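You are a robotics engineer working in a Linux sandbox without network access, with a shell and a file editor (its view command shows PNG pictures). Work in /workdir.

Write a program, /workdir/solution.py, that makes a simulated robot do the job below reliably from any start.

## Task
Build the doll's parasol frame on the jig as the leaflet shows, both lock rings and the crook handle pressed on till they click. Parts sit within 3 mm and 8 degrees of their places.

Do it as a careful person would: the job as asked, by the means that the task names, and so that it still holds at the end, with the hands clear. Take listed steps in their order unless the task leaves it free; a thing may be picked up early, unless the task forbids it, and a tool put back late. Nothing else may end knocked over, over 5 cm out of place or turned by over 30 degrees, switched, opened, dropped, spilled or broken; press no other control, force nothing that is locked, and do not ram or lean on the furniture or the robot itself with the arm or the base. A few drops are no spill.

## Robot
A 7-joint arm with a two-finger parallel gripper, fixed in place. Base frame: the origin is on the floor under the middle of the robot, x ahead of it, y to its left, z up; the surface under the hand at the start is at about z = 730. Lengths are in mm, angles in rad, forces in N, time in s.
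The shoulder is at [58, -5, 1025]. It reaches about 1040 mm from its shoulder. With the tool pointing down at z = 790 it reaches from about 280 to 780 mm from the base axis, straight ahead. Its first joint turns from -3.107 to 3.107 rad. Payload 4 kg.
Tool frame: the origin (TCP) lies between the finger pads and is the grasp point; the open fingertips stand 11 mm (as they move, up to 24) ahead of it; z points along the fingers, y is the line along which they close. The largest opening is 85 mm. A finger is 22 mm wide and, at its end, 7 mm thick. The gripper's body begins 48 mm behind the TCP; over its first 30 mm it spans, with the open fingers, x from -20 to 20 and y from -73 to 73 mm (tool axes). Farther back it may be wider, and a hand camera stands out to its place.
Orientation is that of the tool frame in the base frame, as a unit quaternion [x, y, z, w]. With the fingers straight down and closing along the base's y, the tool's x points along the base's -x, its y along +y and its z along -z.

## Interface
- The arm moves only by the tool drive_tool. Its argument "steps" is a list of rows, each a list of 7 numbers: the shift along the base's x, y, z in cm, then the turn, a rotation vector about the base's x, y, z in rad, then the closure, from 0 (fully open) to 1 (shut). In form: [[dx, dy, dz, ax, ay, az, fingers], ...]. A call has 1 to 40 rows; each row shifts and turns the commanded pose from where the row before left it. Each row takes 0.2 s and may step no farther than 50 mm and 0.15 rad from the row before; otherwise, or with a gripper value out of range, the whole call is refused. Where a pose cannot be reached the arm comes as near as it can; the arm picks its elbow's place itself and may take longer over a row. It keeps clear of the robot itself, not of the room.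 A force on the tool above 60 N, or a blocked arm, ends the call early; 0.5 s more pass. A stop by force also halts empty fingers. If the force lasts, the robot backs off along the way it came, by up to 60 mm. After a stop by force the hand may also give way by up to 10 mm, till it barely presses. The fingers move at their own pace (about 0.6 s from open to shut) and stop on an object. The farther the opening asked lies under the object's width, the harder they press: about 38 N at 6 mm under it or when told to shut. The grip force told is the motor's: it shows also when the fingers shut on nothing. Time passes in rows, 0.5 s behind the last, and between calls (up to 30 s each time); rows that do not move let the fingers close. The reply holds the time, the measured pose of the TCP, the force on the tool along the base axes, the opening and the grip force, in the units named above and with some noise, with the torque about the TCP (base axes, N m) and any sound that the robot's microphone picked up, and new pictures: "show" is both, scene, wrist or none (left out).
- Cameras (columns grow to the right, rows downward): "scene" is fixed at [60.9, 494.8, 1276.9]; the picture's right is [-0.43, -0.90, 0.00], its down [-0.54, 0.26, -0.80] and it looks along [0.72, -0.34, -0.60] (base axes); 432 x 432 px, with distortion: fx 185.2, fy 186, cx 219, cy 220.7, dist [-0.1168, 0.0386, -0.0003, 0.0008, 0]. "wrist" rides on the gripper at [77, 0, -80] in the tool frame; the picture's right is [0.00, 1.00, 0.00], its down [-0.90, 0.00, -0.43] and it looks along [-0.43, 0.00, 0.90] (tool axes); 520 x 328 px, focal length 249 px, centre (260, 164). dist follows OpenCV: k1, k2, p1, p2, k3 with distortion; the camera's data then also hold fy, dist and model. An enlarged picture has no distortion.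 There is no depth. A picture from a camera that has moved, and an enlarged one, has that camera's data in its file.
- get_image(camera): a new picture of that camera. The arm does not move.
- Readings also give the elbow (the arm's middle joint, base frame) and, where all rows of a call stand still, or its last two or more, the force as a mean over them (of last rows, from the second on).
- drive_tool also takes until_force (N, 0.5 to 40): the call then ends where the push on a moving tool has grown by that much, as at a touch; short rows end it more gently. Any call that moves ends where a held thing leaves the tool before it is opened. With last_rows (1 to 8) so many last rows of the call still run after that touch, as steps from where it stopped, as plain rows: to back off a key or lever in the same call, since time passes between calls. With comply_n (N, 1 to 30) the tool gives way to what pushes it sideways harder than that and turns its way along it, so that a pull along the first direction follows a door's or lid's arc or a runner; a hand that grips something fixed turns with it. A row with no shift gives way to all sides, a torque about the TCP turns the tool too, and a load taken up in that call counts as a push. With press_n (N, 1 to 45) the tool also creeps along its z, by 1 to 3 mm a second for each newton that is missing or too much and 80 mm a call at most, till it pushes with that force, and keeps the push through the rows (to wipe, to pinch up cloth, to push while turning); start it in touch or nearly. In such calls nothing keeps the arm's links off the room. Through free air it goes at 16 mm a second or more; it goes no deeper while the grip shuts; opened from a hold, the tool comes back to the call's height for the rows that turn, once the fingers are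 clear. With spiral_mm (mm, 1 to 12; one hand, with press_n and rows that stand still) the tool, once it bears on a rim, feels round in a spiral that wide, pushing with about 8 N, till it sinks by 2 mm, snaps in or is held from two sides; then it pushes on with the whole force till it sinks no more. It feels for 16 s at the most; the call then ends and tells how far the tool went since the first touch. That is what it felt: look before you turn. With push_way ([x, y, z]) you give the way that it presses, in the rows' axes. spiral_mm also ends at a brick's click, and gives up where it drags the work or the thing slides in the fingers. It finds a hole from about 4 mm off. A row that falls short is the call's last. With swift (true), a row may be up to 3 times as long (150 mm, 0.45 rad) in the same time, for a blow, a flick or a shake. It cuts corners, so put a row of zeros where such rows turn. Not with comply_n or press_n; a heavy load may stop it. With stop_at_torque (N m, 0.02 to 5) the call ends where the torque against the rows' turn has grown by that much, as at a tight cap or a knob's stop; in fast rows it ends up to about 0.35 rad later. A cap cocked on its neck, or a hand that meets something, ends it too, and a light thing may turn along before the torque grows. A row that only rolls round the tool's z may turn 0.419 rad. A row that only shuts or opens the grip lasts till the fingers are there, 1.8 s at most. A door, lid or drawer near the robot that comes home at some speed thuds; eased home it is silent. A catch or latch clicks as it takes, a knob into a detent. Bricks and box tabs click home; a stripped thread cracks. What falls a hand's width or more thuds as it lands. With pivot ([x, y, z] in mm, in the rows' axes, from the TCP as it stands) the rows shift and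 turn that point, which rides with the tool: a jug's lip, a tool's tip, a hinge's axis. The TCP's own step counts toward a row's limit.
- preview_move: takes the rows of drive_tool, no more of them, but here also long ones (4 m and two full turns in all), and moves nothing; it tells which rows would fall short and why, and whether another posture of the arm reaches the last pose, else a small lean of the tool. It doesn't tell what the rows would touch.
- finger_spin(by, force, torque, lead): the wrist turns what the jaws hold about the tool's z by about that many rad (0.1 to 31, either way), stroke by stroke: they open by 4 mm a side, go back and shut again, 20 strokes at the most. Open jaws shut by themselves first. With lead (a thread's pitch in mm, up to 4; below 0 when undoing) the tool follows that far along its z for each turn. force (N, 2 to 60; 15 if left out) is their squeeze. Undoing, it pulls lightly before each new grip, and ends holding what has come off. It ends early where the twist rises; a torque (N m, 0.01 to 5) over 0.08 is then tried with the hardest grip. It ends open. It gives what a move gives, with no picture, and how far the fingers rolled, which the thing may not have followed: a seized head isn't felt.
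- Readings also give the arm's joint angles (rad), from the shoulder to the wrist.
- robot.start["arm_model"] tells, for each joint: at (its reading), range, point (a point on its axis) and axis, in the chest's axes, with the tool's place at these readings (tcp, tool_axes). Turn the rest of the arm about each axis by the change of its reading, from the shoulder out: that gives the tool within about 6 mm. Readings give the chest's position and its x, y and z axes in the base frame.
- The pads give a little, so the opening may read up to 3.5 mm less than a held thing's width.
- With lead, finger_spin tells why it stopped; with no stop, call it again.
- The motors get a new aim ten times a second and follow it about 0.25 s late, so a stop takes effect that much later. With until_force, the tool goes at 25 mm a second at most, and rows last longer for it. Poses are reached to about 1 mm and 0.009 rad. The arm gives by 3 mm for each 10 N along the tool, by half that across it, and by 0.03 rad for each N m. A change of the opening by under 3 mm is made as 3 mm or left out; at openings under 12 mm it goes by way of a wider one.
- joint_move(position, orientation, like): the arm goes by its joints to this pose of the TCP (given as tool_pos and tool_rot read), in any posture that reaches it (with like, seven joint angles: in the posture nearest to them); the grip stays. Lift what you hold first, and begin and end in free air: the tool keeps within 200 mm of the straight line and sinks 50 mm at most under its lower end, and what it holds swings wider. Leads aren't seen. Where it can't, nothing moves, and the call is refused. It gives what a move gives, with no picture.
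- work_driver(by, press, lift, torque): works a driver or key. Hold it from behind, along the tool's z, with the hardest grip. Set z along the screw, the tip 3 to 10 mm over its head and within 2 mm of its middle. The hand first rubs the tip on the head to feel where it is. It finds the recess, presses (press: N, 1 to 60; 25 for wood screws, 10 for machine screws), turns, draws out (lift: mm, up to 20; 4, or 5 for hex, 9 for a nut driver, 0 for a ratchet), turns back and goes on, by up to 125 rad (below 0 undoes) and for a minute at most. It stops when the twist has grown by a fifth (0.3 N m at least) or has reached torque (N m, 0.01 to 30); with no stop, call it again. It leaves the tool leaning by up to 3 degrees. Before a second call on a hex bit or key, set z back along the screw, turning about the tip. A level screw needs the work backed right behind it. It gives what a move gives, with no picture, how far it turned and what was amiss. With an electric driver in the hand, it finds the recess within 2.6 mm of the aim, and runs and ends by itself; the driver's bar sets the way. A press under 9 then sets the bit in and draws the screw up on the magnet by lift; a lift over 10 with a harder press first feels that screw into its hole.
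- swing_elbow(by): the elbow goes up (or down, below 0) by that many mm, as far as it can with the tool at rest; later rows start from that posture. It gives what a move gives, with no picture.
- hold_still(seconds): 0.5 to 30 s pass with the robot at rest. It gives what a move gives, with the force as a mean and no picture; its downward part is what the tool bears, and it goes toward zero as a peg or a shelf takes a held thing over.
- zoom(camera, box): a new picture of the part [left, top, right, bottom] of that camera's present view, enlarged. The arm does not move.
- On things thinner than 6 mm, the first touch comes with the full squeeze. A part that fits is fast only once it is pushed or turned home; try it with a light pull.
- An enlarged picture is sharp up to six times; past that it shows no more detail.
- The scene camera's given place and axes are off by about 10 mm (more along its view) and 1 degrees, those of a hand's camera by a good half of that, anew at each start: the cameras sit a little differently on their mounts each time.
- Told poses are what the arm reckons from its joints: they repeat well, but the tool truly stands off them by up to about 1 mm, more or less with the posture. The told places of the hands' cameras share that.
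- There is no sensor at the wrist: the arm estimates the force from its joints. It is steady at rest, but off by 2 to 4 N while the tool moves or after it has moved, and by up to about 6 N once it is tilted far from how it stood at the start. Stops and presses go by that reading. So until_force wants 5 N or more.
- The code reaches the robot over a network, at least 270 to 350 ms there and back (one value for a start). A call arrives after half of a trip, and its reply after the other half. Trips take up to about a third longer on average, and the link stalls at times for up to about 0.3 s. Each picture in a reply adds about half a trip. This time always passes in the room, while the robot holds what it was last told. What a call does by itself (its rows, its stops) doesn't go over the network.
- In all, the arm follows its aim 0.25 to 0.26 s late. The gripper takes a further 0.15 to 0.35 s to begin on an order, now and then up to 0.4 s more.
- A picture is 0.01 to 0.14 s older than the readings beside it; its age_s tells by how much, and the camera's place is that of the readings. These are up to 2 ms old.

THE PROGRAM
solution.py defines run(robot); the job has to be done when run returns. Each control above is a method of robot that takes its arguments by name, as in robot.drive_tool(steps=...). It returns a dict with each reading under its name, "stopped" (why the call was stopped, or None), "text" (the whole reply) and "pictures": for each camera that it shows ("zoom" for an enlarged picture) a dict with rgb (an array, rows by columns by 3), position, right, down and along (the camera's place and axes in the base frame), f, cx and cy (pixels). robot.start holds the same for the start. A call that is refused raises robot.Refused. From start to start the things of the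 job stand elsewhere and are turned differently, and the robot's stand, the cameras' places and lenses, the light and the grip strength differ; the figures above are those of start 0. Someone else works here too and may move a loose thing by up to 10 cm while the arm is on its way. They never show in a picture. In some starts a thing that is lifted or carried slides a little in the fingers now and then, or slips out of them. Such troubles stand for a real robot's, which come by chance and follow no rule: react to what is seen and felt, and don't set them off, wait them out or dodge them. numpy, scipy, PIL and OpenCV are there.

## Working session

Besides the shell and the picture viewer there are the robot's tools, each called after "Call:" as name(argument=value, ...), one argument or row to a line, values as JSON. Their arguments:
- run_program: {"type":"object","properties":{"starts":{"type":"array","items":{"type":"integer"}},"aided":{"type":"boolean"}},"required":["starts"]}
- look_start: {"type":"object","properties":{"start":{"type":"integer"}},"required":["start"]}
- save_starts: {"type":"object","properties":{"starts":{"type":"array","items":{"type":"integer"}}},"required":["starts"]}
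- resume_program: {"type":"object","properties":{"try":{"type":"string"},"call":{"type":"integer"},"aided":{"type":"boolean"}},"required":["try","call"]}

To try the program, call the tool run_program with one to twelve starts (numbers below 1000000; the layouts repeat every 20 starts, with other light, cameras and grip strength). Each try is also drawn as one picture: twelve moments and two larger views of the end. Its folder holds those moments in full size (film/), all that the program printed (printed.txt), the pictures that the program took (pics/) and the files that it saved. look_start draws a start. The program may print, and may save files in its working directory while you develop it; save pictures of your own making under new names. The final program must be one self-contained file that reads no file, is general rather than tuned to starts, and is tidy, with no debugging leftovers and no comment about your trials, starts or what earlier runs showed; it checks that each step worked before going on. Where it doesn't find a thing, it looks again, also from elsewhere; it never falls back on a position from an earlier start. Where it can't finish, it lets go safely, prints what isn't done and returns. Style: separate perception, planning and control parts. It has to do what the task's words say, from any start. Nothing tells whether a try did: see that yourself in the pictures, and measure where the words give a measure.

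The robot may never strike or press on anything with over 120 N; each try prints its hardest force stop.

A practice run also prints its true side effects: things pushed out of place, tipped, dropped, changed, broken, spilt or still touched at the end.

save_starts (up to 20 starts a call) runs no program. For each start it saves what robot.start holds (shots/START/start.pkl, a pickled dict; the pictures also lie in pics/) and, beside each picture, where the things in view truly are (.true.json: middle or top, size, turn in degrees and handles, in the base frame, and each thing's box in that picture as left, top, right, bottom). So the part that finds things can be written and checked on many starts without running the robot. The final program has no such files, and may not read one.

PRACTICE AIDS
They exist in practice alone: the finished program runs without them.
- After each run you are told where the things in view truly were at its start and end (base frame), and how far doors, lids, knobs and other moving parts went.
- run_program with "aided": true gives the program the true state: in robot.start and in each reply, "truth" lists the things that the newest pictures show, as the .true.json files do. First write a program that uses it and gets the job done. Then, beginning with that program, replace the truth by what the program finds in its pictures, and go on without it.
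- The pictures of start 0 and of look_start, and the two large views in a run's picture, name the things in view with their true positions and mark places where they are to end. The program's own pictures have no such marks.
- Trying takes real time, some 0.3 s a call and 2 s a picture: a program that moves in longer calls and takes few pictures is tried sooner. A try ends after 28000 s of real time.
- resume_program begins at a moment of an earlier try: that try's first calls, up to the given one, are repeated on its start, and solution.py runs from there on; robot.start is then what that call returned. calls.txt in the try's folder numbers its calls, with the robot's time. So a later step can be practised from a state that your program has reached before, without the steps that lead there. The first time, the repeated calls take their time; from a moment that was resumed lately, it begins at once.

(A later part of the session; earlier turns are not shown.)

```bash
cd /workdir && cat src/10_models.py
```

```text
# ======================================================================================
# Models of the things and of the hand
# ======================================================================================

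TABLE_Z = 730.0
SLAB_TOP = 12.0
LANES = (-85, -51, -17, 17, 51, 85)
STICK_TOP = 200.0
PIN_RADIUS = 16.1
MAX_OPENING = 85.0


def jig_shape():
    """Origin under the stick on the table, x towards a fork."""
    jig = Shape().prism(rounded(circle(165, 0, 6)[:, :2], 20), 0, 16)
    jig.turned([(49.9, 16), (49.9, 26), (47.9, 28)]).turned([(9.5, 28), (9.5, 34)])
    jig.solid(np.vstack([circle(r, z, 6, SIXTH / 2) for r, z in ((5.2, 34), (5.2, 168), (4.2, 170))]))
    jig.turned([(3.03, 170), (3.03, 198.85), (1.9, STICK_TOP)])
    fork = Shape().box((128, 140), (-11, 11), (16, 40))
    for side in (1, -1):
        fork.solid([(x, side * y, z) for x in (128, 140) for y, z in ((3.1, 40), (11, 40), (11, 49), (5.7, 49))])
    for k in range(6):
        jig.add(fork, turn_z(k * SIXTH))
    return jig


def hub_shape(top):
    """The notch or the runner: origin in the middle of the underside, x along a slot."""
    mirror = turn_z(SIXTH) @ np.diag([1, -1, 1, 1.0])
    ridge = heading(SIXTH / 2)

    def both_sides(points):
        return np.vstack([points, apply(mirror, points)])

    def at(radius, z):
        return radius * ridge + [0, 0, z]

    sector = Shape().solid(both_sides([(x, 3.17, z) for x in (9.2, 25.03) for z in (0, 9)]
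                                      + [at(25.45, 0), at(25.45, 9)]), False)
    lip = Shape().solid([(x, 3.17, z) for x in (19.2, 25.03) for z in (9, 12)] + [(20.15, 4.36, 14.5), (24.7, 4.36, 14.5)]
                        + [at(22.17, 9), at(22.17, 12), at(23.27, 14.5), at(25.45, 9), at(25.45, 14.5)], False)
    lines = [[(10, 3.17, 0), (25.03, 3.17, 0), at(25.45, 0), at(25.45, 14.5), (24.7, 4.36, 14.5), (20.15, 4.36, 14.5),
              at(23.27, 14.5)],
             [(25.03, 3.17, 0), (25.03, 3.17, 12), (24.7, 4.36, 14.5)],
             [(10, 3.17, 9), (19.2, 3.17, 9), at(22.17, 9)],
             [(19.2, 3.17, 9), (19.2, 3.17, 12), (25.03, 3.17, 12)],
             [(19.2, 3.17, 12), (20.15, 4.36, 14.5)]]
    lip.edges = np.array([pair for line in lines for pair in zip(line, line[1:])], float)
    sector.add(lip, np.eye(4)).add(lip, mirror)
    hub = Shape().turned([(10.5, 0), (10.5, top - 1), (9.5, top)])
    hub.loop(circle(5.48, top, 6, SIXTH / 2)).loop(circle(5.48, 0, 6, SIXTH / 2))
    for k in range(6):
        hub.add(sector, turn_z(k * SIXTH))
    return hub


def tube_shape(radius, height, bevel, bore, lead_in):
    """A ring that is the same either way up: origin in the middle of the underside."""
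    return Shape().turned([(radius - bevel, 0), (radius, bevel), (radius, height - bevel), (radius - bevel, height)],
                          [(bore + lead_in, 0), (bore, lead_in), (bore, height - lead_in), (bore + lead_in, height)])


def cup_shape():
    """Origin in the middle of the open underside."""
    cup = Shape().turned([(14.6, 0), (15, 0.4), (15, 9.3), (15, 11.75), (14.05, 13)], [(12.45, 0), (12.45, 10)])
    return cup.loop(circle(3.35, 13)).loop(circle(3.85, 10)).solid(np.vstack([circle(13.9, z, 12) for z in (10, 13)]), False)


def crook_shape():
    """Origin in the middle of the socket's mouth, the hook towards x."""
    sections = [shift(18, 0, 41) @ turn_y(angle) @ shift(-18) for angle in np.linspace(0, 3.45, 25)]
    crook = Shape().turned([(6.5, 0), (6.5, 16.6), (6.5, 41.1)]).bend(sections, 6.4)
    return crook.loop(apply(sections[-1], circle(6.4)))


def rod_shape(near, far, half_width, half_height, bevel):
    """A rib's or stretcher's bar and cross pin: origin in the pin, x along the bar."""
    profile = [(x, side * z) for side in (1, -1) for x, z in (
        (near, half_height - bevel), (near + bevel, half_height), (far - bevel, half_height), (far, half_height - bevel))]
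    rod = Shape().solid([(x, y, z) for x, z in profile for y in (-half_width, half_width)])
    return rod.add(Shape().turned([(1.5, -6.2), (1.5, 6.2)]), turn_x(np.pi / 2))


def rib_shape():
    rib = rod_shape(-4, 148.7, 2.5, 3.85, 2.4)
    for side in (1, -1):
        section = ((2.5, -3), (3.85, -3), (5.87, 12.1), (4.55, 12.1), (2.5, 3.85))
        rib.solid([(x, side * y, z) for x in (63.85, 80) for y, z in section])
    return rib


def slab_shape(half_x, half_y):
    return Shape().prism(rounded(rectangle(half_x, half_y), 8, 3), 0, SLAB_TOP)


def board_shape():
    """Origin under the middle, y from the hubs' pegs to the crook's socket."""
    board = slab_shape(85, 145)
    board.add(Shape().turned([(13.2, 12), (13.2, 26)], [(7.1, 12), (7.1, 26)]), shift(30, 105))
    board.add(Shape().turned([(21, 12), (21, 15)], [(15.8, 12), (15.8, 15)]), shift(42, 35))
    for x in (-42, 42):
        board.add(Shape().turned([(4, 12), (4, 21), (3, 22)]), shift(x, -105))
        board.add(Shape().turned([(14, 12), (14, 18)]).turned([(9.5, 18), (9.5, 23)]), shift(x, -35))
    board.add(Shape().turned([(4.5, 12), (4.5, 22)]), shift(-42, 35))
    return board.add(Shape().turned([(7, 12), (7, 16)]).turned([(2.5, 16), (2.5, 22)]), shift(-42, 105))


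def rack_shape():
    """Origin under the middle, x along the rods from pin to tip."""
    rack = slab_shape(150, 107.5)
    for x in (-112, -68, -10, 105.3):
        rack.box((x - 4, x + 4), (-100, 100), (12, 22))
        for lane, side in itertools.product(LANES, (1, -1)):
            rack.box((x - 4, x + 4), (lane + side * 3.6, lane + side * 7.4), (22, 26))
    return rack


def leaflet_shape():
    """Origin in the middle of the sheet's lower edge, x towards its back."""
    sheet = np.array([[0, -210, 0], [145, -210, 265], [145, 210, 265], [0, 210, 0]], float)
    return Shape().loop(sheet).solid(np.vstack([sheet, [[193, -210, 0], [193, 210, 0]]]), False)


def fingertip(opening):
    """How far the fingertips stand ahead of the TCP."""
    return np.sqrt(57.15 ** 2 - (opening / 2 - 5.3) ** 2) - 32.45


@functools.cache
def pads_shape(opening):
    pads, tip, half = Shape(), fingertip(opening), opening / 2
    for side in (1, -1):
        pads.box((-11, 11), (side * half, side * (half + 6.6)), (tip - 37.5, tip))
        pads.box((-8, 8), (side * (half + 6), side * (half + 13.5)), (tip - 40, tip - 6), False)
    return pads


@functools.cache
def links_shape(opening):
    """The fingers behind their pads, the gripper's body and the wrist, in the tool frame."""
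    hand, tip, half = Shape(), fingertip(opening), opening / 2
    for side in (1, -1):
        links = ((half, tip - 36), (half + 17, tip - 36), (half + 31, tip - 50), (62 + 0.13 * opening, -62 - 0.33 * opening),
                 (30, -100), (5, -80))
        hand.solid([(x, side * y, z) for x in (-19.5, 19.5) for y, z in links], False)
    hand.box((-20, 20), (-25, 25), (-100, -48), False).box((-55, -30), (-18, 18), (-119, -81), False)
    return hand.solid(np.vstack([circle(r, z, 10) for r, z in ((39, -99), (39, -230), (50, -280), (50, -350))]), False)


@functools.cache
def bulk_shape(opening):
    """All of the hand but the pads, with its cameras."""
    hand = Shape().add(links_shape(opening), np.eye(4)).box((35, 82), (-46, 46), (-165, -130), False)
    bracket = ((84, -80), (99, -99), (80, -113), (60, -92), (37, -124), (37, -112))
    return hand.solid([(x, y, z) for y in (-16, 16) for x, z in bracket], False)


def tool_axes(side, lean=0.0):
    """The tool pointing down with its camera towards the bearing `side`, and leaning over to it."""
    return turn_z(side) @ turn_x(np.pi) @ turn_y(-lean)


@dataclass(eq=False)
class Body:
    """A shape at a pose. In a fit it may stray from that pose by `slack`, along and about its axes."""
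    shape: Shape
    pose: np.ndarray
    slack: tuple = (0,) * 6
    in_hand: bool = False
    score: float = 0.0
    evidence: float = 0.0


@dataclass(eq=False)
class Grip:
    """The tool's pose in a part's frame. A part that is gripped askew may settle into another grip.
    Within `sink` of this pose the fingertips may touch what the part lies on; they are sent so much deeper.
    A grip that isn't firm would slide if the part were pressed home with it."""
    pose: np.ndarray
    width: float
    cost: float
    play: float = 12.0
    settled: "Grip" = None
    sink: float = 0.0
    firm: bool = True

    @property
    def opening(self):
        return max(self.width + self.play, 12.5)

    def moved(self, before=np.eye(4), after=np.eye(4), cost=0.0):
        return replace(self, pose=before @ self.pose @ after, cost=self.cost + cost,
                       settled=self.settled and self.settled.moved(before, after))


def pinch(width, lean, x, z, cost, play=12.0):
    """The grip, closing along y, that has the pads' lowest corners at x and z."""
    pose = shift(x, 0, z) @ tool_axes(0, lean) @ shift(-11 if lean >= 0 else 11, 0, -fingertip(width))
    return Grip(pose, width, cost, play)


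def round_grips(width, floor, top, cost=0.0):
    """Grips across a round side that reaches from floor to top; leaning ones let the stick pass the hand."""
    grips = []
    central = ((0, 11), (15, 6), (25, 2), (32, 1), (38, 1), (44, 1), (45, 3), (45, 8))
    for lean, x in (*central, (0, 18), (0, 4), (10, 15), (22, 14)):
        covered = top - floor - x * np.tan(lean * DEG)
        if covered > 3:
            grips.append(pinch(width, lean * DEG, x, floor, cost + 6 / covered + (lean / 40) ** 2 + 3 * ((lean, x) not in central)))
    return grips


def side_grips(width, z, leans, cost):
    """Grips across a round side at z that keep the pads off a floor on which that side lies."""
    grips = []
    for lean in np.array(leans) * DEG:
        depth = min((width / 2 - 0.9 - 11 * abs(np.cos(lean))) / np.sin(lean), 6)
        grips.append(Grip(shift(z=z) @ tool_axes(0, lean) @ shift(z=depth - fingertip(width)), width, cost))
    return with_reversed(grips, 0.3)


def with_flipped(grips, height):
    """Adds the grips that take the part from its other end."""
    return grips + [grip.moved(shift(z=height) @ turn_x(np.pi), cost=1) for grip in grips]


def with_reversed(grips, cost):
    """Adds the same grips with the camera on the other side."""
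    return grips + [grip.moved(after=turn_z(np.pi), cost=cost) for grip in grips]


def crook_grips():
    """Grips over the hook, best with the camera on the side where it sees the socket, and across the shaft from any side."""
    over = [pinch(13, lean * DEG, x, 33, 2 + abs(lean) / 30) for lean, x in ((0, 15), (15, 9), (-15, -7), (30, 3), (-30, -3))]
    over += [over[0].moved(shift(18, 0, 41) @ turn_y(angle * DEG) @ shift(-18, 0, -41), cost=4) for angle in (-90, -45, 45, 90)]
    slanting = [pinch(13, lean * DEG, 22 * np.cos(lean * DEG) - 5.6, 2, 2) for lean in (45, 52)]
    across = [replace(grip, firm=False) for grip in with_reversed(slanting, 0.3) + side_grips(13, 13, (70, 90, 110), 4)]
    return with_reversed(over, -2.3) + [grip.moved(turn_z(spin)) for grip in across for spin in np.arange(0, 360, 15) * DEG]


# Colours are ranges of brightness, hue (degrees, from yellow towards red) and chroma; see View.tint.
TABLE_TOP = ((-0.5, 0.25), (-53, -32), (0.12, 0.19))
WOOD = ((-1.0, 0.35), (26, 37), (0.33, 0.48))
BAMBOO = ((-0.9, 0.6), (14, 22), (0.3, 0.6))
BLUE = ((-0.8, 0.0), (-143, -127), (0.2, 0.35))
WHITE = ((0.2, 0.9), (-180, 180), (0, 0.11))
BLACK = ((-2.5, -0.7), (-180, 180), (0, 0.12))
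GREEN = ((-1.7, -0.4), (-64, -44), (0.35, 0.85))
GOLD = ((-1.2, 0.5), (5, 18), (0.7, 1.8))
RED = ((-1.3, 0.0), (68, 96), (0.6, 1.4))
BROWN = ((-1.4, -0.45), (39, 60), (0.3, 0.7))


@dataclass(eq=False)
class Kind:
    """A kind of part. It looks the same after each of so many turns (0: after any), and perhaps flipped over.
    A view of it agrees with its model by `agreement` at least; see judge."""
    name: str
    shape: Shape
    colour: tuple
    grips: list
    turns: int = 1
    flip_height: float = None
    agreement: float = 0.68

    def twins(self):
        """The poses in which the part looks the same."""
        count = self.turns or 24
        flips = [np.eye(4)] + ([] if self.flip_height is None else [shift(z=self.flip_height) @ turn_x(np.pi)])
        return [flip @ turn_z(2 * np.pi * k / count) for flip in flips for k in range(count)]

    def with_twins(self, poses):
        return [pose @ twin for pose in poses for twin in self.twins[::1 if self.turns else 2]]

    def middle(self):
        return (self.shape.corners.min(0) + self.shape.corners.max(0)) / 2

    def radius(self):
        return norm(self.shape.corners - self.middle).max()

    def paint(self):
        """The part's colours, each with points that show it and with its weight."""
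        return [(self.colour, np.array([corners.mean(0) for _, corners in self.shape.solids]), 1.0)]

    @property
    def marks(self):
        """The points to look at."""
        return self.middle[None]

    def grips_at(self, pose):
        return self.grips

    def resting(self, pose):
        """The part turned as in the pose, with its middle over the origin and its lowest point at z = 0."""
        pose = shift(*-apply(pose, self.middle)) @ pose
        return raised(pose, -apply(pose, self.shape.corners)[:, 2].min())

    def lies(self):
        """The distinct ways in which the part may lie or lean."""
        ups, symmetries = [], np.array(self.twins)[:, :3, :3]
        for tilt, spin in itertools.product(np.arange(0, 181, 15) * DEG, np.arange(0, 360, 15) * DEG):
            up = np.sin(tilt) * heading(spin) + np.cos(tilt) * UP
            if all((symmetries @ up @ other).max() < np.cos(9 * DEG) for other in ups):
                ups.append(up)
        return [pose for pose in (self.resting(swing(up, UP)) for up in ups) if apply(pose, self.middle)[2] < 35]


@dataclass(eq=False)
class Rod(Kind):
    """A rib or a stretcher: its bar's tip and section, where it is best gripped, at which leans, and its brass."""
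    tip: float = 0.0
    section: tuple = ()
    holds: tuple = ()
    leans: tuple = ()
    brass: tuple = ()

    def paint(self):
        return [(self.colour, np.linspace([2, 0, 0], [self.tip - 2, 0, 0], 24), 0.7), (GOLD, np.array(self.brass), 0.3)]

    @property
    def marks(self):
        return np.array([[0, 0, 0], [self.tip, 0, 0]])

    def grips_at(self, pose):
        """Grips across the faces that are nearest to upright, with the pads flat on them or nearer to upright."""
        roll, grips = np.arctan2(-pose[2, 1], pose[2, 2]), []
        for quarter in range(4):
            askew = wrap(roll - quarter * np.pi / 2)
            shares = (0,) if abs(askew) < 3 * DEG else (0, 1) if abs(askew) < 14 * DEG else (0, 0.5, 1)
            for share, x, lean, under in itertools.product(shares, self.holds, self.leans, (4, 0, -1)):
                if abs(askew) < 55 * DEG:
                    grips.append(self._grip(quarter, share * askew, x, lean * DEG, under))
        return with_reversed(grips, 1.5)

    def _grip(self, quarter, askew, x, lean, under):
        across, upright = self.section[::-1] if quarter % 2 else self.section
        cosine, sine = np.cos(askew), abs(np.sin(askew))
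        cost = min(abs(x - self.holds[0]) / 20, 1.2) + 1.5 * max(1 - under, 0) + 5 * sine + (quarter % 2) * abs(lean) / 0.3
        flat = pinch(across, lean, x + np.copysign(11, lean), -(upright * cosine + across * sine) / 2 - under, cost,
                     7.0 if quarter % 2 else 12.0).moved(turn_x(quarter * np.pi / 2))
        return Grip(turn_x(askew) @ flat.pose, across * cosine + upright * sine, cost, flat.play, flat if askew else None,
                    1.5 * (under <= 0))


PIN_ENDS = ((0, 4.6, 0), (0, -4.6, 0))
LYING = (60, 75, 90)
HUB_RIM_GRIPS = with_flipped(round_grips(50.1, 1.5, 12, 0.8) + side_grips(50.1, 7, LYING, 4), 14.5)
NOTCH = Kind("notch", hub_shape(24), BLACK, round_grips(21, 15.5, 23) + HUB_RIM_GRIPS, 6)
RUNNER = Kind("runner", hub_shape(44), GREEN, round_grips(21, 22, 43) + side_grips(21, 33, LYING, 4) + HUB_RIM_GRIPS, 6)
RING = Kind("lock ring", tube_shape(25, 8, 1, 10.75, 1.4), WHITE, round_grips(50, 1.2, 7) + side_grips(50, 4, LYING, 4), 0, 8)
SLEEVE = Kind("sleeve", tube_shape(8.8, 22, 0.5, 5.35, 1.15), GOLD, round_grips(17.6, 4, 21.5) + side_grips(17.6, 13, LYING, 4), 0, 22)
CUP = Kind("tip cup", cup_shape(), GOLD,
           with_flipped(round_grips(30, 1.5, 12.5) + side_grips(30, 6.5, LYING, 4), 13) + round_grips(30, 4, 12.5), 0)
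COLLAR = Kind("collar", tube_shape(8.95, 11, 2.2, 3.3, 1.05), RED, round_grips(17.8, 1.2, 8.8) + side_grips(17.8, 5.5, LYING, 4), 0, 11, 0.6)
CROOK = Kind("crook handle", crook_shape(), BROWN, crook_grips(), agreement=0.6)
RIB = Rod("rib", rib_shape(), BAMBOO, [], 1, None, 0.72, 148.7, (5, 7.7), (50, 44, 22, 100, 120, 141), (8, 4, 0, -12, -22, -32, -42),
          (*PIN_ENDS, *((x, y, 8.5) for x in (68, 76) for y in (-4.6, 4.6))))
STRETCHER = Rod("stretcher", rod_shape(-3, 86.2, 1.95, 2.9, 1.8), RED, [], 1, 0, 0.72, 86.2, (3.9, 5.8), (47, 43, 39, 20, 62, 79),
                (-20, -25, -15, -32, 0, 12), PIN_ENDS)


@dataclass(eq=False)
class Part(Body):
    kind: Kind = None
    stray: bool = False

    @property
    def middle(self):
        return apply(self.pose, self.kind.middle)


@dataclass(eq=False)
class Fixture:
    """A thing that stands on the table: the level and the outline of its coloured patch, how many times that
    outline repeats in a turn, and the parts that the fixture holds at first."""
    name: str
    shape: Shape
    colour: tuple
    level: float
    patch: np.ndarray
    turns: int
    holds: list = field(default_factory=list)


JIG = Fixture("jig", jig_shape(), BLUE, 16, circle(165, 0, 6), 6)
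LEAFLET = Fixture("leaflet", leaflet_shape(), WHITE, 0, np.c_[rectangle(15, 210) + [15, 0], np.zeros(4)], 1)
BOARD = Fixture("board", board_shape(), WOOD, SLAB_TOP, np.c_[rectangle(85, 145), np.zeros(4)], 2,
                [(RING, shift(-42, -35, 18)), (RING, shift(42, -35, 18)), (SLEEVE, shift(-42, 35, 12)),
                 (COLLAR, shift(-42, 105, 16)), (CROOK, shift(29.8, 105, 12.4) @ turn_y(3.7 * DEG))])
RACK = Fixture("rack", rack_shape(), WOOD, SLAB_TOP, np.c_[rectangle(150, 107.5), np.zeros(4)], 2,
               [(kind, shift(x, lane, z)) for kind, x, z in ((RIB, -25, 25.85), (STRETCHER, -132, 24.9)) for lane in LANES])
FIXTURES = (JIG, BOARD, RACK, LEAFLET)
```

```bash
cd /workdir && cat src/60_job.py
```

```text
# ======================================================================================
# Control: taking and placing parts
# ======================================================================================

LOCAL_SLACK = (0.5, 0.5, 0.3, 0, 0, 0)
TOUCH, LIGHT_TOUCH = 8.0, 5.0
ARM_STIFFNESS, PAD_GIVE = 1.8, 0.1  # N per mm, mm per N
REST_HEIGHT = 25.0
TOPPLING = 103 * DEG
DITHER = ((0, 0), (0, 0), (-1, 0), (1, 0), (0, 1), (0, -1))


class Handler(Scout):
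    """Takes parts, measures how they sit in the hand, and sets them down."""

    def __init__(self, arm):
        super().__init__(arm)
        self.grip, self.dithers = None, iter(())

    def lose(self, part, reason):
        """Forgets where the part is."""
        self.forget(part)
        return Setback(f"the {part.kind.name} {reason}")

    def check_hold(self):
        if self.held and (self.arm.slipped or self.arm.opening < max(self.grip.width - 4, 0.5 * self.grip.width)):
            raise self.lose(self.held, "slipped out of the fingers")

    def take(self, part, way):
        """Grips the part and gets it out from where it lies."""
        arm, grip = self.arm, way.grip
        arm.ask_opening(grip.opening)
        self.travel(way.path)
        part.pose = way.pose
        if not follow_up(part, arm.picture(apply(part.pose, part.shape.corners), 8), self.things()):
            raise self.lose(part, "isn't where it was")
        if apart(part.kind, part.pose, way.pose) > 4.5:
            self.recheck(part)
            raise Setback(f"the {part.kind.name} has shifted")
        hover, tool = approach(raised(part.pose @ grip.pose, -grip.sink))
        arm.move(hover, 10)
        if arm.drive(along([hover, tool], 5)[1:] + [tool], until_force=TOUCH) and gap(arm.pose, tool)[0] > 2 + 2 * grip.sink:
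            self.withdraw()
            raise self.lose(part, "or something near it was in the fingers' way")
        arm.squeeze(min(option.width for option in (grip, grip.settled) if option))
        grip = min(filter(None, (grip, grip.settled)), key=lambda option: abs(option.width - arm.opening))
        if abs(arm.opening - grip.width + 0.3) > 1.1 + 0.04 * grip.width:
            arm.set_opening(way.grip.opening)
            self.withdraw()
            raise self.lose(part, "doesn't sit in the fingers as it should")
        part.pose, part.in_hand = inverse(grip.pose), True
        self.grip, self.dithers = grip, iter(DITHER)
        for pose in shifted(arm.aim, way.exit)[1:]:
            arm.move(pose, 10)

    def drag(self, part):
        """Drags a part that can't be gripped to where there is more room, and sees how it lies there."""
        arm, way = self.arm, plan_drag(part, self.things(part), self.arm.joints, self.chart)
        if way is None:
            raise self.lose(part, "lies where it can't be gripped")
        hover, start, end = way.path
        arm.ask_opening(0)
        self.travel(way.path)
        arm.drive(along([hover, raised(start, -3)], 4)[1:], until_force=LIGHT_TOUCH)
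        arm.drive(along([arm.aim, end @ inverse(start) @ arm.aim], 4), press_n=LIGHT_TOUCH, push_way=[0, 0, -1], until_force=2 * TOUCH)
        arm.aim = arm.pose
        self.withdraw()
        part.pose = way.pose
        self.find_again(part, "isn't where it was dragged to")

    def find_again(self, part, reason):
        setback = self.lose(part, reason)
        if not self.identify(part.kind, apply(part.pose, part.kind.marks)):
            raise setback

    def sight(self, marks=()):
        """Measures how the part sits in the hand. Returns the jig as the same picture shows it."""
        part = self.held
        view = self.arm.picture(np.vstack([apply(self.arm.aim @ part.pose, part.shape.corners), *marks]), 4)
        part.pose = inverse(self.grip.pose)
        part.pose = follow_in_hand(part, view, self.things(), self.grip.width)
        self.grip = replace(self.grip, pose=inverse(part.pose))
        jig = Body(JIG.shape, self.jig.pose, LOCAL_SLACK)
        fit([view], [part, jig], self.things(self.jig), 1.2 * view.scale_at(view.tool[:3, 3]))
        return jig

    def way_down(self, poses, height):
        """How to lower the held part, as it now sits in the hand, into one of the poses."""
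        grip = Grip(inverse(self.held.pose), self.grip.width, 0, self.grip.play)
        return way_to_leave(poses, height, grip, Obstacles(self.things()), self.arm.joints)

    def lower(self, tool, tight=(), past=2.0):
        """Goes straight down past a tool pose until it feels a touch. Returns how high above the pose it ended."""
        heights = [self.arm.aim[2, 3] - tool[2, 3]]
        self.arm.move(raised(tool, heights[0]), 10)
        self.check_hold()
        while heights[-1] > -past:
            slow = any(-2 < heights[-1] - level < 6 for level in (*tight, 0))
            heights.append(max(heights[-1] - (1.3 if slow else 5), -past))
        self.arm.drive([raised(tool, height) for height in heights[1:]], until_force=TOUCH)
        self.check_hold()
        return self.arm.pose[2, 3] - tool[2, 3]

    def release(self, tool, pose):
        """Opens the fingers at this tool pose, where the part has the given pose, and draws them off."""
        part = self.held
        self.arm.drive(along([self.arm.aim, tool], 5)[1:] + [tool])
        self.arm.set_opening(self.grip.opening)
        part.pose, part.in_hand = pose, False

    def withdraw(self):
        """Draws the hand off: upwards or, if something is in that way, back along the fingers."""
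        arm, obstacles = self.arm, Obstacles(self.things())
        goals = approach(arm.aim)[0], arm.aim @ shift(z=-HOVER)
        arm.move(max(goals, key=lambda goal: obstacles.room_on(along([arm.aim, goal], 4), hand_bodies(arm.opening), 0)), 15)

    def resting_places(self, part):
        for poses, suits in resting_places(part.kind, self.chart, self.fixtures, self.things(part)):
            yield part.kind.with_twins(poses), suits

    def set_down(self, preferred=()):
        """Sets the held part down, in one of the preferred poses or where else it can be taken anew, and sees how it lies."""
        part = self.held
        for poses in itertools.chain([preferred], (poses for poses, _ in self.resting_places(part))):
            way = self.way_down(poses, REST_HEIGHT)
            if way:
                break
        else:
            self.let_go()
            raise Setback(f"the {part.kind.name} had no good place to rest")
        self.travel(way.path)
        self.sight()
        tool = way.pose @ inverse(part.pose)
        self.release(raised(tool, max(self.lower(tool), 0)), way.pose)
        self.withdraw()
        if min(tilt_of(way.pose @ twin) for twin in part.kind.twins) > 5 * DEG:
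            self.find_again(part, "isn't where it was set down")

    def rest_anew(self, pickup, places):
        """Moves a part to the first of these sets of resting places that it can be taken to, if there is one."""
        for poses, suits in places:
            way = pickup.way_to(poses, REST_HEIGHT, suits)
            if way:
                self.take(pickup.part, way)
                self.set_down(poses)
                return True
        return False

    def turn_over(self):
        """Lays the held ring down, then stands it on its edge, leaning so far that it falls on its other face."""
        ring = self.held
        self.set_down()
        others, leaning = self.things(ring), RING.resting(turn_y(-TOPPLING))
        places = [([place @ leaning for place in places], None) for places in free_places(self.chart, others, 3 * RING.radius)]
        self.rest_anew(Pickup(ring, others, self.arm.joints), places)

    def let_go(self):
        """Lays whatever the fingers hold on the bare table."""
        arm = self.arm
        places = next(iter(free_places(self.chart, self.things(), 50)), None)
        if places is None:
            raise Setback("there is no room on the table")
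        tools = [raised(place, 28) @ tool_axes(0) for place in places]
        tool = min(tools, key=lambda tool: easiest_posture(tool, arm.joints)[0])
        self.travel([raised(tool, 90), tool])
        arm.drive(along([arm.aim, tool], 4)[1:], until_force=TOUCH)
        arm.set_opening(arm.opening + 15)
        self.last_seen = arm.pose[:3, 3]
        if self.held:
            self.forget(self.held)
        self.withdraw()


# ======================================================================================
# The job
# ======================================================================================

ATTEMPTS = 8
SEATED, NEARLY_SEATED = 2.5, 4.5


@dataclass(eq=False)
class Step:
    """A part's place on the jig: how high above it the part is lined up, at which heights its way down gets tight,
    how far above it the part may stop and yet be got there, whether it must be pressed home till it clicks,
    and along how many ribs it may point."""
    kind: Kind
    place: np.ndarray
    height: float
    tight: tuple = ()
    leeway: float = SEATED
    clicks: bool = False
    directions: int = 1


def on_stick(kind, z, tight, gap_above=7.0, **manner):
    return Step(kind, shift(z=z), STICK_TOP + gap_above - z, tuple(level - z for level in tight), **manner)


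def spokes(kind, z, slope):
    return [Step(kind, turn_z(k * SIXTH) @ shift(PIN_RADIUS, 0, z) @ turn_y(slope), 22.0, (7,), NEARLY_SEATED) for k in range(6)]


LEAFLET_STEPS = [
    on_stick(NOTCH, 34, (200, 170)),
    *spokes(RIB, 44.5, 0.3 * DEG),
    on_stick(RING, 48.5, (58,), leeway=NEARLY_SEATED, clicks=True),
    on_stick(SLEEVE, 58, (200, 170)),
    on_stick(RUNNER, 80, (200, 170)),
    *spokes(STRETCHER, 90.5, 28 * DEG),
    on_stick(RING, 94.5, (124,), leeway=NEARLY_SEATED, clicks=True),
    on_stick(CUP, 160, (190,)),
    on_stick(COLLAR, 173, (200,), gap_above=14),
    on_stick(CROOK, 184, (200,), gap_above=20, leeway=10, clicks=True, directions=6),
]


class Builder(Handler):
    """Works through the leaflet's steps."""

    @property
    def left(self):
        return [step for step in LEAFLET_STEPS if step not in self.done]

    def loose(self, kind):
        """The parts of a kind that are still to be placed; first those that have strayed, as they may be in the way."""
        parts = [part for part in self.parts if part.kind is kind and part not in self.done.values()]
        return sorted(parts, key=lambda part: (not part.stray, norm(part.middle[:2] - SHOULDER[:2])))

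    def goals(self, step):
        """The poses in which a part fills the step's place, that of the leaflet first. A rod's pin follows its hub's slot."""
        goal = self.jig.pose @ step.place
        if isinstance(step.kind, Rod):
            hub = next(part for part in self.done.values() if part.kind is (NOTCH if step.kind is RIB else RUNNER))
            aside = PIN_RADIUS * wrap(yaw_of(hub.pose) - yaw_of(goal), SIXTH)
            goal = goal @ shift(y=aside) @ turn_z(-aside / (118 if step.kind is RIB else 84))
        return [goal @ turn_z(k * SIXTH) @ twin for k in range(step.directions) for twin in step.kind.twins]

    def fetch(self, step):
        """Takes a part for the step with a grip that lets it be put in its place, by way of other grips if need be."""
        for _ in range(5):
            parts = self.loose(step.kind)
            if not parts:
                raise Setback(f"no {step.kind.name} is to be seen")
            for part, play in itertools.product(parts, (12, 6)):
                pickup = Pickup(part, self.things(part), self.arm.joints, play)
                way = pickup.way_to(self.goals(step), step.height, lambda grip: grip.settled is None)
                if way:
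                    return self.take(part, way)
                if self.rest_anew(pickup, self.resting_places(part)):
                    break
            else:
                self.drag(parts[0])
        raise Setback(f"no good grip on the {step.kind.name} was found")

    def put(self, step):
        """Lines the held part up over its place and seats it there."""
        part, tracked = self.held, False
        marks = circle(140, 40, 6) if isinstance(step.kind, Rod) else circle(6, STICK_TOP - 12, 4)
        for dither in self.dithers:
            goals = self.goals(step)
            way = self.way_down(goals[:len(part.kind.twins)], step.height) or self.way_down(goals, step.height)
            if way is None:
                break
            self.travel(way.path)
            jig = self.sight([apply(self.jig.pose, marks)])
            offset = jig.pose @ inverse(self.jig.pose)
            tool = offset @ way.pose @ shift(*dither) @ inverse(part.pose)
            off, askew = gap(tool, way.path[1])
            if tracked or (jig.score > FIXTURE_SCORE and gap(jig.pose, self.jig.pose)[0] < 1.7):
                if off > 4 or askew > 3 * DEG:
                    continue
                if self.seat(step, tool, way.pose, self.grip.firm):
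                    return self.check_place(step, part, offset)
                self.back_out(step, tool)
            if not tracked:
                self.track_jig()
                tracked = True
        self.set_down()
        raise Setback(f"the {part.kind.name} wouldn't go into its place")

    def seat(self, step, tool, pose, firm):
        """Lowers the held part into its place, presses it home if it is to click and the grip is firm, and lets it go.
        A crook that is well on the stick is let go in any case: it lines itself up there, to be gripped anew."""
        arm, part = self.arm, self.held
        above = self.lower(tool, step.tight)
        if above > min(step.leeway, NEARLY_SEATED) and not isinstance(step.kind, Rod):
            tool = shift(*(arm.pose - tool)[:2, 3]) @ tool  # A chamfer may have led it aside: go on from there.
            above = self.lower(tool, step.tight)
        pressing = step.clicks and firm and above < NEARLY_SEATED
        home = self.press(tool) if pressing else not step.clicks
        if above > step.leeway or (step.kind is RING and not home):
            return False
        self.release(arm.aim if pressing else raised(tool, max(above - 0.5, 0)), pose)
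        if home:
            self.done[step], arm.clicked = part, False
        self.withdraw()
        if pressing and "pop" in arm.heard:
            raise self.lose(part, "has come off again")
        return True

    def back_out(self, step, tool):
        """Lifts a part that hasn't been seated. A lock ring looks the same either way up, but catches only one way;
        it is gripped anew first, since the press may have pushed the fingers down over the hub."""
        arm = self.arm
        upside_down = step.kind is RING and arm.pose[2, 3] < tool[2, 3] + 1.8
        if upside_down:
            arm.set_opening(self.grip.opening)
            arm.move(tool, 5)
            arm.squeeze(self.grip.width)
        arm.move(raised(arm.aim, (tool - arm.aim)[2, 3] + step.height), 10)
        if upside_down:
            self.turn_over()
            raise Setback("the lock ring went home without a click")

    def press(self, tool):
        """Pushes down, harder each time, until there has been a click. As the fingers may slide, they ease off where they end."""
        arm = self.arm
        for force in (27, 34, 40):
            depths = np.arange((tool - arm.aim)[2, 3] + 1, force / ARM_STIFFNESS + 3, 1.5)
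            arm.drive([raised(tool, -depth) for depth in depths], until_force=force)
            eased = raised(arm.pose, PAD_GIVE * max(arm.reply["force"][2], 0))
            arm.drive(along([arm.aim, eased], 5)[1:] + [eased])
            if arm.clicked:
                return True
            self.check_hold()
        return False

    def check_place(self, step, part, offset):
        there, pose = self.shows([self.arm.picture(apply(part.pose, part.shape.corners))], part, offset @ part.pose)
        if not (there or (step.clicks and step in self.done) or self.recheck(part)):
            raise Setback(f"the {part.kind.name} didn't stay in its place")
        if there and part.kind.turns > 1:
            part.pose = part.pose @ turn_z(wrap(yaw_of(pose) - yaw_of(part.pose)))

    def finish_in_place(self, step):
        """Sees whether parts have got to their places already, and presses one home that sits there but hasn't clicked."""
        for part in self.loose(step.kind):
            if not step.clicks:
                places = [other for other in self.left if other.kind is step.kind]
                self.done.update({other: part for other in places if apart(part.kind, part.pose, self.goals(other)[0]) < 3})
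            elif min(gap(part.pose, goal)[0] for goal in self.goals(step)) < 12:
                pickup = Pickup(part, self.things(part), self.arm.joints)
                way = pickup.way_to([part.pose @ twin for twin in part.kind.twins], 0, lambda grip: grip.firm)
                if way:
                    self.take(part, replace(way, exit=()))
                    pose = min(self.goals(step), key=lambda goal: gap(goal, way.pose)[1])
                    if self.seat(step, pose @ way.grip.pose, pose, True):
                        self.check_place(step, part, np.eye(4))
                return

    def inspect(self):
        """Makes sure that the rods which a lock ring is about to hold are all in their places."""
        step = self.left[0]
        self.review(self.track_jig())
        if self.left[0] is not step:
            raise Setback(f"a {self.left[0].kind.name} is out of its place")

    def advance(self):
        """Does the first step that isn't done."""
        if not self.left:
            return
        step = self.left[0]
        if not self.held and step.kind is RING:
            self.inspect()
        if not self.held:
            self.finish_in_place(step)
        if step not in self.done:
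            if not self.held:
                self.fetch(step)
            self.put(step)

    def look_in_place(self):
        """Sees whether a missing rod has fallen into the place that it was meant for."""
        for step in self.left[:1]:
            if isinstance(step.kind, Rod) and step.kind in self.missing():
                self.admit(self.examine(Part(step.kind.shape, self.goals(step)[0], kind=step.kind), True))

    def recover(self):
        """Gets clear after a setback, and finds what has gone missing."""
        arm = self.arm
        with contextlib.suppress(Setback):
            self.check_hold()
        caught = arm.gripping and not self.held
        if caught and Obstacles(self.things()).room_on([arm.pose], hand_bodies(arm.asked_opening)[:1], 4) < 4:
            arm.set_opening(self.grip.opening)  # The fingers may have shut on the stick, or on whatever else is there.
        if arm.aim[2, 3] < TABLE_Z + 300:
            arm.move(raised(arm.aim, 30), 10)
        if self.parts and not self.held:
            if arm.gripping and arm.opening > arm.asked_opening + 1.5:
                self.let_go()
            if self.last_seen is not None and norm((self.last_seen - self.jig.pose[:3, 3])[:2]) < 220:
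                self.track_jig()
                self.look_in_place()
            self.find_missing(self.last_seen)

    def persist(self, action):
        """Does something; after a setback, recovers and tries it again."""
        for attempt in range(ATTEMPTS):
            try:
                if attempt:
                    self.recover()
                return action()
            except Setback as setback:
                reason = setback
                print(f"Setback: {reason}")
        raise Impasse(reason)

    def build(self):
        self.persist(self.survey)
        for _ in range(2 * len(LEAFLET_STEPS)):
            self.persist(self.advance)

    def stand_clear(self):
        """Empties the hand and takes it away from all things."""
        with contextlib.suppress(Setback):
            self.check_hold()
        with contextlib.suppress(Setback):
            if self.held:
                self.let_go()
        with contextlib.suppress(Setback):
            self.arm.move(raised(self.arm.aim, 60))


def run(robot):
    builder = Builder(Arm(robot))
    try:
        builder.build()
    except Exception as reason:
        print(f"Stopped: {reason}")
    builder.stand_clear()
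    print("Not done: " + ", ".join(step.kind.name for step in builder.left) if builder.left else "The frame is built.")
```

```bash
cd /workdir && cat src/20_fitting.py
```

```text
# ======================================================================================
# Perception: pictures and the fitting of shapes to them
# ======================================================================================

NOMINAL_MOUNT = shift(77, 0, -80) @ turn_y(-25.45 * DEG) @ turn_z(np.pi / 2)
TABLE_CAST = 0.11
PIXEL_MIDDLE = 0.5
FINGER_MARGIN = 1.0
SAMPLES_PER_VIEW = 60
CHANCE_SCORE = 0.25


class Lens:
    """The hand's camera: its told place on the tool, how it truly stands off that, and the table's tones in it."""

    def __init__(self):
        self.told_places = []
        self.pose = np.eye(4)
        self.table_places = self.table_tones = None

    @property
    def told(self):
        return nudged(NOMINAL_MOUNT, np.median(self.told_places, 0))

    def note(self, tool, picture):
        self.told_places.append(twist_between(tool @ NOMINAL_MOUNT, told_camera(picture)))

    def balance(self, views):
        """Takes the green table top in these views as the measure of all colours."""
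        samples = [(view.on_table(pixel_grid(view.size, 40)), cv2.resize(view.logs, (40, 40), interpolation=cv2.INTER_AREA))
                   for view in views]
        places, tones = (np.reshape(values, (-1, 3)) for values in zip(*samples))
        brightness, warmth, pinkness = tones[:, 0], tones[:, 1] - tones[:, 2], tones[:, 1] + tones[:, 2] + 2 * TABLE_CAST
        green = (brightness > 4) & (tones[:, 1:].max(1) < 0.02) & (np.abs(pinkness) < 0.14)
        if not green.any():
            raise Setback("the table isn't to be seen")
        green = np.all([np.abs(values - np.median(values[green])) < most
                        for values, most in ((brightness, 0.6), (warmth, 0.18), (pinkness, 0.08))], 0)
        self.table_places, self.table_tones = places[green], tones[green]

    def tones_at(self, places):
        """The table top's tones round these places; the light's strength and cast differ from place to place."""
        weights = (cdist(places, self.table_places, "sqeuclidean") + 150 ** 2) ** -3
        return weights @ self.table_tones / weights.sum(1, keepdims=True)


def pixel_grid(size, count):
    """The middles of a picture's tiles, so many each way."""
    return np.dstack(np.meshgrid(*((np.arange(count) + 0.5) * length / count - PIXEL_MIDDLE for length in size)))


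def told_camera(picture):
    pose = shift(*picture["position"])
    pose[:3, :3] = Rotation.from_matrix(np.c_[picture["right"], picture["down"], picture["along"]]).as_matrix()
    return pose


class View:
    """A picture of the hand's camera, without distortion."""

    def __init__(self, picture, lens, opening):
        self.focal, self.centre = picture["f"], np.array([picture["cx"], picture["cy"]], float)
        self.matrix = np.vstack([np.c_[self.focal * np.eye(2), self.centre - PIXEL_MIDDLE], UP])
        self.rgb = np.ascontiguousarray(picture["rgb"])
        if picture.get("dist") is not None and np.any(picture["dist"]):
            bent = self.matrix @ np.diag([1, picture.get("fy", self.focal) / self.focal, 1])
            self.rgb = cv2.undistort(self.rgb, bent, np.asarray(picture["dist"], float), None, self.matrix)
        self.size = np.array(self.rgb.shape[1::-1])
        self.lens, self.tool = lens, told_camera(picture) @ inverse(lens.told)
        self.mount = lens.told
        self.fingers = [Body(shape(round(opening)), np.eye(4), in_hand=True) for shape in (pads_shape, links_shape)]
        self.tone = cv2.GaussianBlur(np.sqrt(self.rgb.astype(np.float32) + 6), (0, 0), 0.8)
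        self.noise = 0.02 + float(np.median(norm(np.diff(self.tone[::4], axis=1))))
        self._likeness = {}

    @property
    def camera(self):
        return self.tool @ self.mount @ self.lens.pose

    @property
    def eye(self):
        return self.camera[:3, 3]

    @property
    def logs(self):
        """Logarithms of each pixel's brightness, and of its red and its blue over its green."""
        red, green, blue = np.log(cv2.GaussianBlur(self.rgb.astype(np.float32), (0, 0), 0.6) + 4).transpose(2, 0, 1)
        return np.dstack([(red + green + blue) / 3, red - green, blue - green])

    def tint(self):
        """Each pixel's brightness against the table top, and its hue and chroma with the light's cast taken out."""
        tones = self.lens.tones_at(self.on_table(pixel_grid(self.size, 12)).reshape(-1, 3)).reshape(12, 12, 3)
        brightness, red, blue = (self.logs - cv2.resize(tones.astype(np.float32), tuple(self.size))).transpose(2, 0, 1)
        return brightness, np.arctan2(red - TABLE_CAST, TABLE_CAST - blue), np.hypot(red - TABLE_CAST, TABLE_CAST - blue)

    def likeness(self, colour):
        """How well each pixel has the colour, from 0 to 1. Where the red is burnt out, warm colours look yellower and paler."""
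        if colour not in self._likeness:
            (brightness, hue, chroma), (shades, hues, chromas) = self.tint, colour
            burnt = self.rgb[..., 0] > 248
            offs = (np.maximum(shades[0] - brightness, brightness - shades[1]) / 0.15,
                    (np.abs(wrap(hue - np.mean(hues) * DEG + 0.25 * burnt)) - np.ptp(hues) * DEG / 2 - 0.25 * burnt)
                    * chroma / (0.008 + 0.015 * chroma),
                    np.maximum(chromas[0] - chroma * (1 + 0.5 * burnt), chroma - chromas[1]) / (0.02 + 0.05 * chroma))
            self._likeness[colour] = np.exp(-0.5 * sum(np.maximum(off, 0) ** 2 for off in offs)).astype(np.float32)
        return self._likeness[colour]

    def uncovered(self, bodies=()):
        """The pixels that look well down, past the fingers and the given bodies."""
        mask = (cv2.resize(self.rays(pixel_grid(self.size, 24))[..., 2], tuple(self.size)) < -0.3).astype(np.uint8)
        for body in [*bodies, *self.fingers]:
            pose = self.pose_of(body)
            for _, corners in body.shape.solids:
                corners = apply(pose, corners)
                corners = corners[apply(inverse(self.camera), corners)[:, 2] > 5]
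                if len(corners):
                    outline = cv2.convexHull(np.round(np.clip(self.project(corners), -4000, 4000)).astype(np.int32))
                    cv2.fillConvexPoly(mask, outline, 0)
                    cv2.polylines(mask, [outline], True, 0, 1 + round(2.5 * min(self.scale_at(corners[0]), 6)))
        return mask.astype(np.float32)

    def pose_of(self, body):
        return self.tool @ body.pose if body.in_hand else body.pose

    def project(self, points):
        local = apply(inverse(self.camera), points)
        return self.centre + self.focal * local[..., :2] / np.maximum(local[..., 2:], 1.0) - PIXEL_MIDDLE

    def rays(self, pixels):
        flat = (np.asarray(pixels, float) + PIXEL_MIDDLE - self.centre) / self.focal
        return unit(np.concatenate([flat, np.ones_like(flat[..., :1])], -1) @ self.camera[:3, :3].T)

    def on_table(self, pixels):
        """Where the pixels' rays meet the table's plane, or a far point if they don't."""
        rays = self.rays(pixels)
        return self.eye + rays * (self.eye[2] - TABLE_Z) / np.maximum(-rays[..., 2:], 0.1)

    def scale_at(self, point):
        """Pixels for each mm at that point."""
        return self.focal / max(apply(inverse(self.camera), point)[2], 20.0)

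    def frames(self, pixels, border=2):
        return np.all((pixels >= border) & (pixels <= self.size - 1 - border), -1)

    def hidden(self, points, bodies, margin=0.4):
        """Which points the fingers or the given bodies, grown by the margin, hide."""
        hidden = np.zeros(len(points), bool)
        for body in [*bodies, *self.fingers]:
            back = inverse(self.pose_of(body))
            grown = max(margin, FINGER_MARGIN) if body in self.fingers else margin
            hidden |= body.shape.hides(apply(back, points), apply(back, self.eye), grown)
        return hidden

    def edge_samples(self, body, others=(), spacing=5.0, border=2):
        """Points on the body's visible edges (own frame), their pixels and the edges' normals there."""
        pose = self.pose_of(body)
        eye = apply(inverse(pose), self.eye)
        edges = body.shape.outline(eye)
        lengths = norm(np.diff(self.project(apply(pose, edges)), axis=1)[:, 0])
        ends = np.cumsum(np.minimum(lengths, 1500))
        marks = np.arange(spacing / 2, ends[-1], spacing)
        which = np.searchsorted(ends, marks)
        part = 1 - (ends[which] - marks) / np.minimum(lengths[which], 1500)
        along = edges[which, 1] - edges[which, 0]
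        points = edges[which, 0] + part[:, None] * along
        pixels = self.project(apply(pose, points))
        keep = np.flatnonzero(self.frames(pixels, border))
        keep = keep[~body.shape.hides(points[keep], eye)]
        keep = keep[~self.hidden(apply(pose, points[keep]), [other for other in others if other is not body], -0.12)]
        tangents = unit(self.project(apply(pose, points[keep] + 0.01 * unit(along[keep]))) - pixels[keep])
        return points[keep], pixels[keep], tangents[:, ::-1] * [1, -1]

    def steps(self, pixels, normals, reach):
        """The brightness or colour steps along each normal: their offsets and their strengths (0 to 1)."""
        offsets = np.arange(-reach - 2, reach + 3, dtype=np.float32)
        profile = 0
        for aside in (-1.5, 0, 1.5):
            start = pixels + aside * normals[:, ::-1] * [1, -1]
            grid = (start[:, None] + offsets[None, :, None] * normals[:, None]).astype(np.float32)
            profile = profile + cv2.remap(self.tone, grid, None, cv2.INTER_LINEAR, borderMode=cv2.BORDER_REPLICATE)
        slope = norm(profile[:, 2:] - profile[:, :-2]) / 6
        before, middle, after = slope[:, :-2], slope[:, 1:-1], slope[:, 2:]
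        peak = (middle >= before) & (middle > after)
        where = offsets[2:-2] + 0.5 * (before - after) / np.minimum(before - 2 * middle + after, -1e-6) * peak
        strength = peak * middle ** 2 / (middle ** 2 + (3 * self.noise) ** 2) * (middle > 1.2 * self.noise)
        best = np.argsort(-middle * peak, 1)[:, :6]
        return np.take_along_axis(where, best, 1), np.take_along_axis(strength, best, 1)


def pixel_rates(view, body, points, normals):
    """How far the samples move along their normals as the body and as the camera is nudged."""
    to_camera = inverse(view.camera) @ view.pose_of(body)
    local = apply(to_camera, points)
    across = np.c_[normals, -np.sum(normals * local[:, :2], 1) / local[:, 2]] * view.focal / local[:, 2:]
    own = across @ to_camera[:3, :3]
    return np.c_[own, np.cross(points, own)], -np.c_[across, np.cross(local, across)]


def fit(views, bodies, others=(), reach=8.0, lens_slack=None, wobble=0.0, finest=1.0):
    """Moves the bodies until their edges lie on those in the pictures, and scores each from 0 to 1.

    reach is how far off (pixels) they may be at first. With lens_slack the camera's place on the hand is
    fitted too; with wobble (mm) so is each picture's place, which may be about that far from the told one.
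    """
    lens = views[0].lens
    movers = [*bodies, *([lens] if lens_slack is not None else [])]
    slack = np.concatenate([body.slack for body in bodies] + [lens_slack] * (lens_slack is not None)
                           + [np.r_[[wobble] * 3, [wobble / 600] * 3]] * len(views))
    free = slack > 0
    origins, told = [mover.pose for mover in movers], [view.tool @ view.mount for view in views]
    total = np.zeros(len(slack))
    rounds = max(int(np.ceil(np.log2(max(reach / finest, 1)))), 1)
    for width in [*np.geomspace(reach / 1.5, finest, rounds + 1), finest]:
        rates, places, strengths, shares, owners = [], [], [], [], []
        for v, view in enumerate(views):
            for b, body in enumerate(bodies):
                points, pixels, normals = view.edge_samples(body, [*others, *bodies], 4.0 + width)
                if not len(points):
                    continue
                rate = np.zeros((len(points), len(slack)))
                rate[:, 6 * b:6 * b + 6], by_camera = pixel_rates(view, body, points, normals)
                if lens_slack is not None:
                    rate[:, 6 * len(bodies):6 * len(movers)] = by_camera
                if not body.in_hand:
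                    rate[:, 6 * (len(movers) + v):6 * (len(movers) + v + 1)] = by_camera
                where, strength = view.steps(pixels, normals, int(2.5 * width) + 1)
                rates.append(rate[:, free] * slack[free])
                places.append(where)
                strengths.append(strength)
                shares.append(np.full(len(points), min(1.0, SAMPLES_PER_VIEW / len(points))))
                owners.append(np.full(len(points), b))
        if not rates:
            for body in bodies:
                body.score = body.evidence = 0.0
            break
        rates, places, strengths, shares, owners = map(np.concatenate, (rates, places, strengths, shares, owners))
        step, so_far = np.zeros(free.sum()), total[free] / slack[free]
        for _ in range(8):
            likeness = strengths * np.exp(-0.5 * ((places - (rates @ step)[:, None]) / width) ** 2)
            support = likeness.sum(1)
            aim = (likeness * places).sum(1) / np.maximum(support, 1e-9)
            weight = shares * support / (support + 0.25) / (0.6 * width) ** 2
            normal = rates.T @ (rates * weight[:, None]) + np.eye(len(step))
            step = np.linalg.solve(normal, rates.T @ (weight * aim) - so_far)
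        total[free] += step * slack[free]
        for k, (mover, origin) in enumerate(zip(movers, origins)):
            mover.pose = nudged(origin, total[6 * k:6 * k + 6])
        if wobble:
            for k, (view, place) in enumerate(zip(views, told), len(movers)):
                view.tool = nudged(place @ lens.pose, total[6 * k:6 * k + 6]) @ inverse(view.mount @ lens.pose)
        for b, body in enumerate(bodies):
            mine = owners == b
            body.score = float(likeness[mine].max(1).sum() / (mine.sum() + 5))
            body.evidence = (body.score - CHANCE_SCORE) * np.sqrt(mine.sum())


def best_fit(views, body, poses, others, reach):
    """Fits the body from each of the poses, and leaves it at the one with the most evidence."""
    others = [other for other in others if other is not body]
    trials = [Body(body.shape, pose, body.slack, body.in_hand) for pose in poses]
    for trial in trials:
        fit(views, [trial], others, reach)
    best = max(trials, key=lambda trial: trial.evidence)
    body.pose, body.score, body.evidence = best.pose, best.score, best.evidence
    return trials
```

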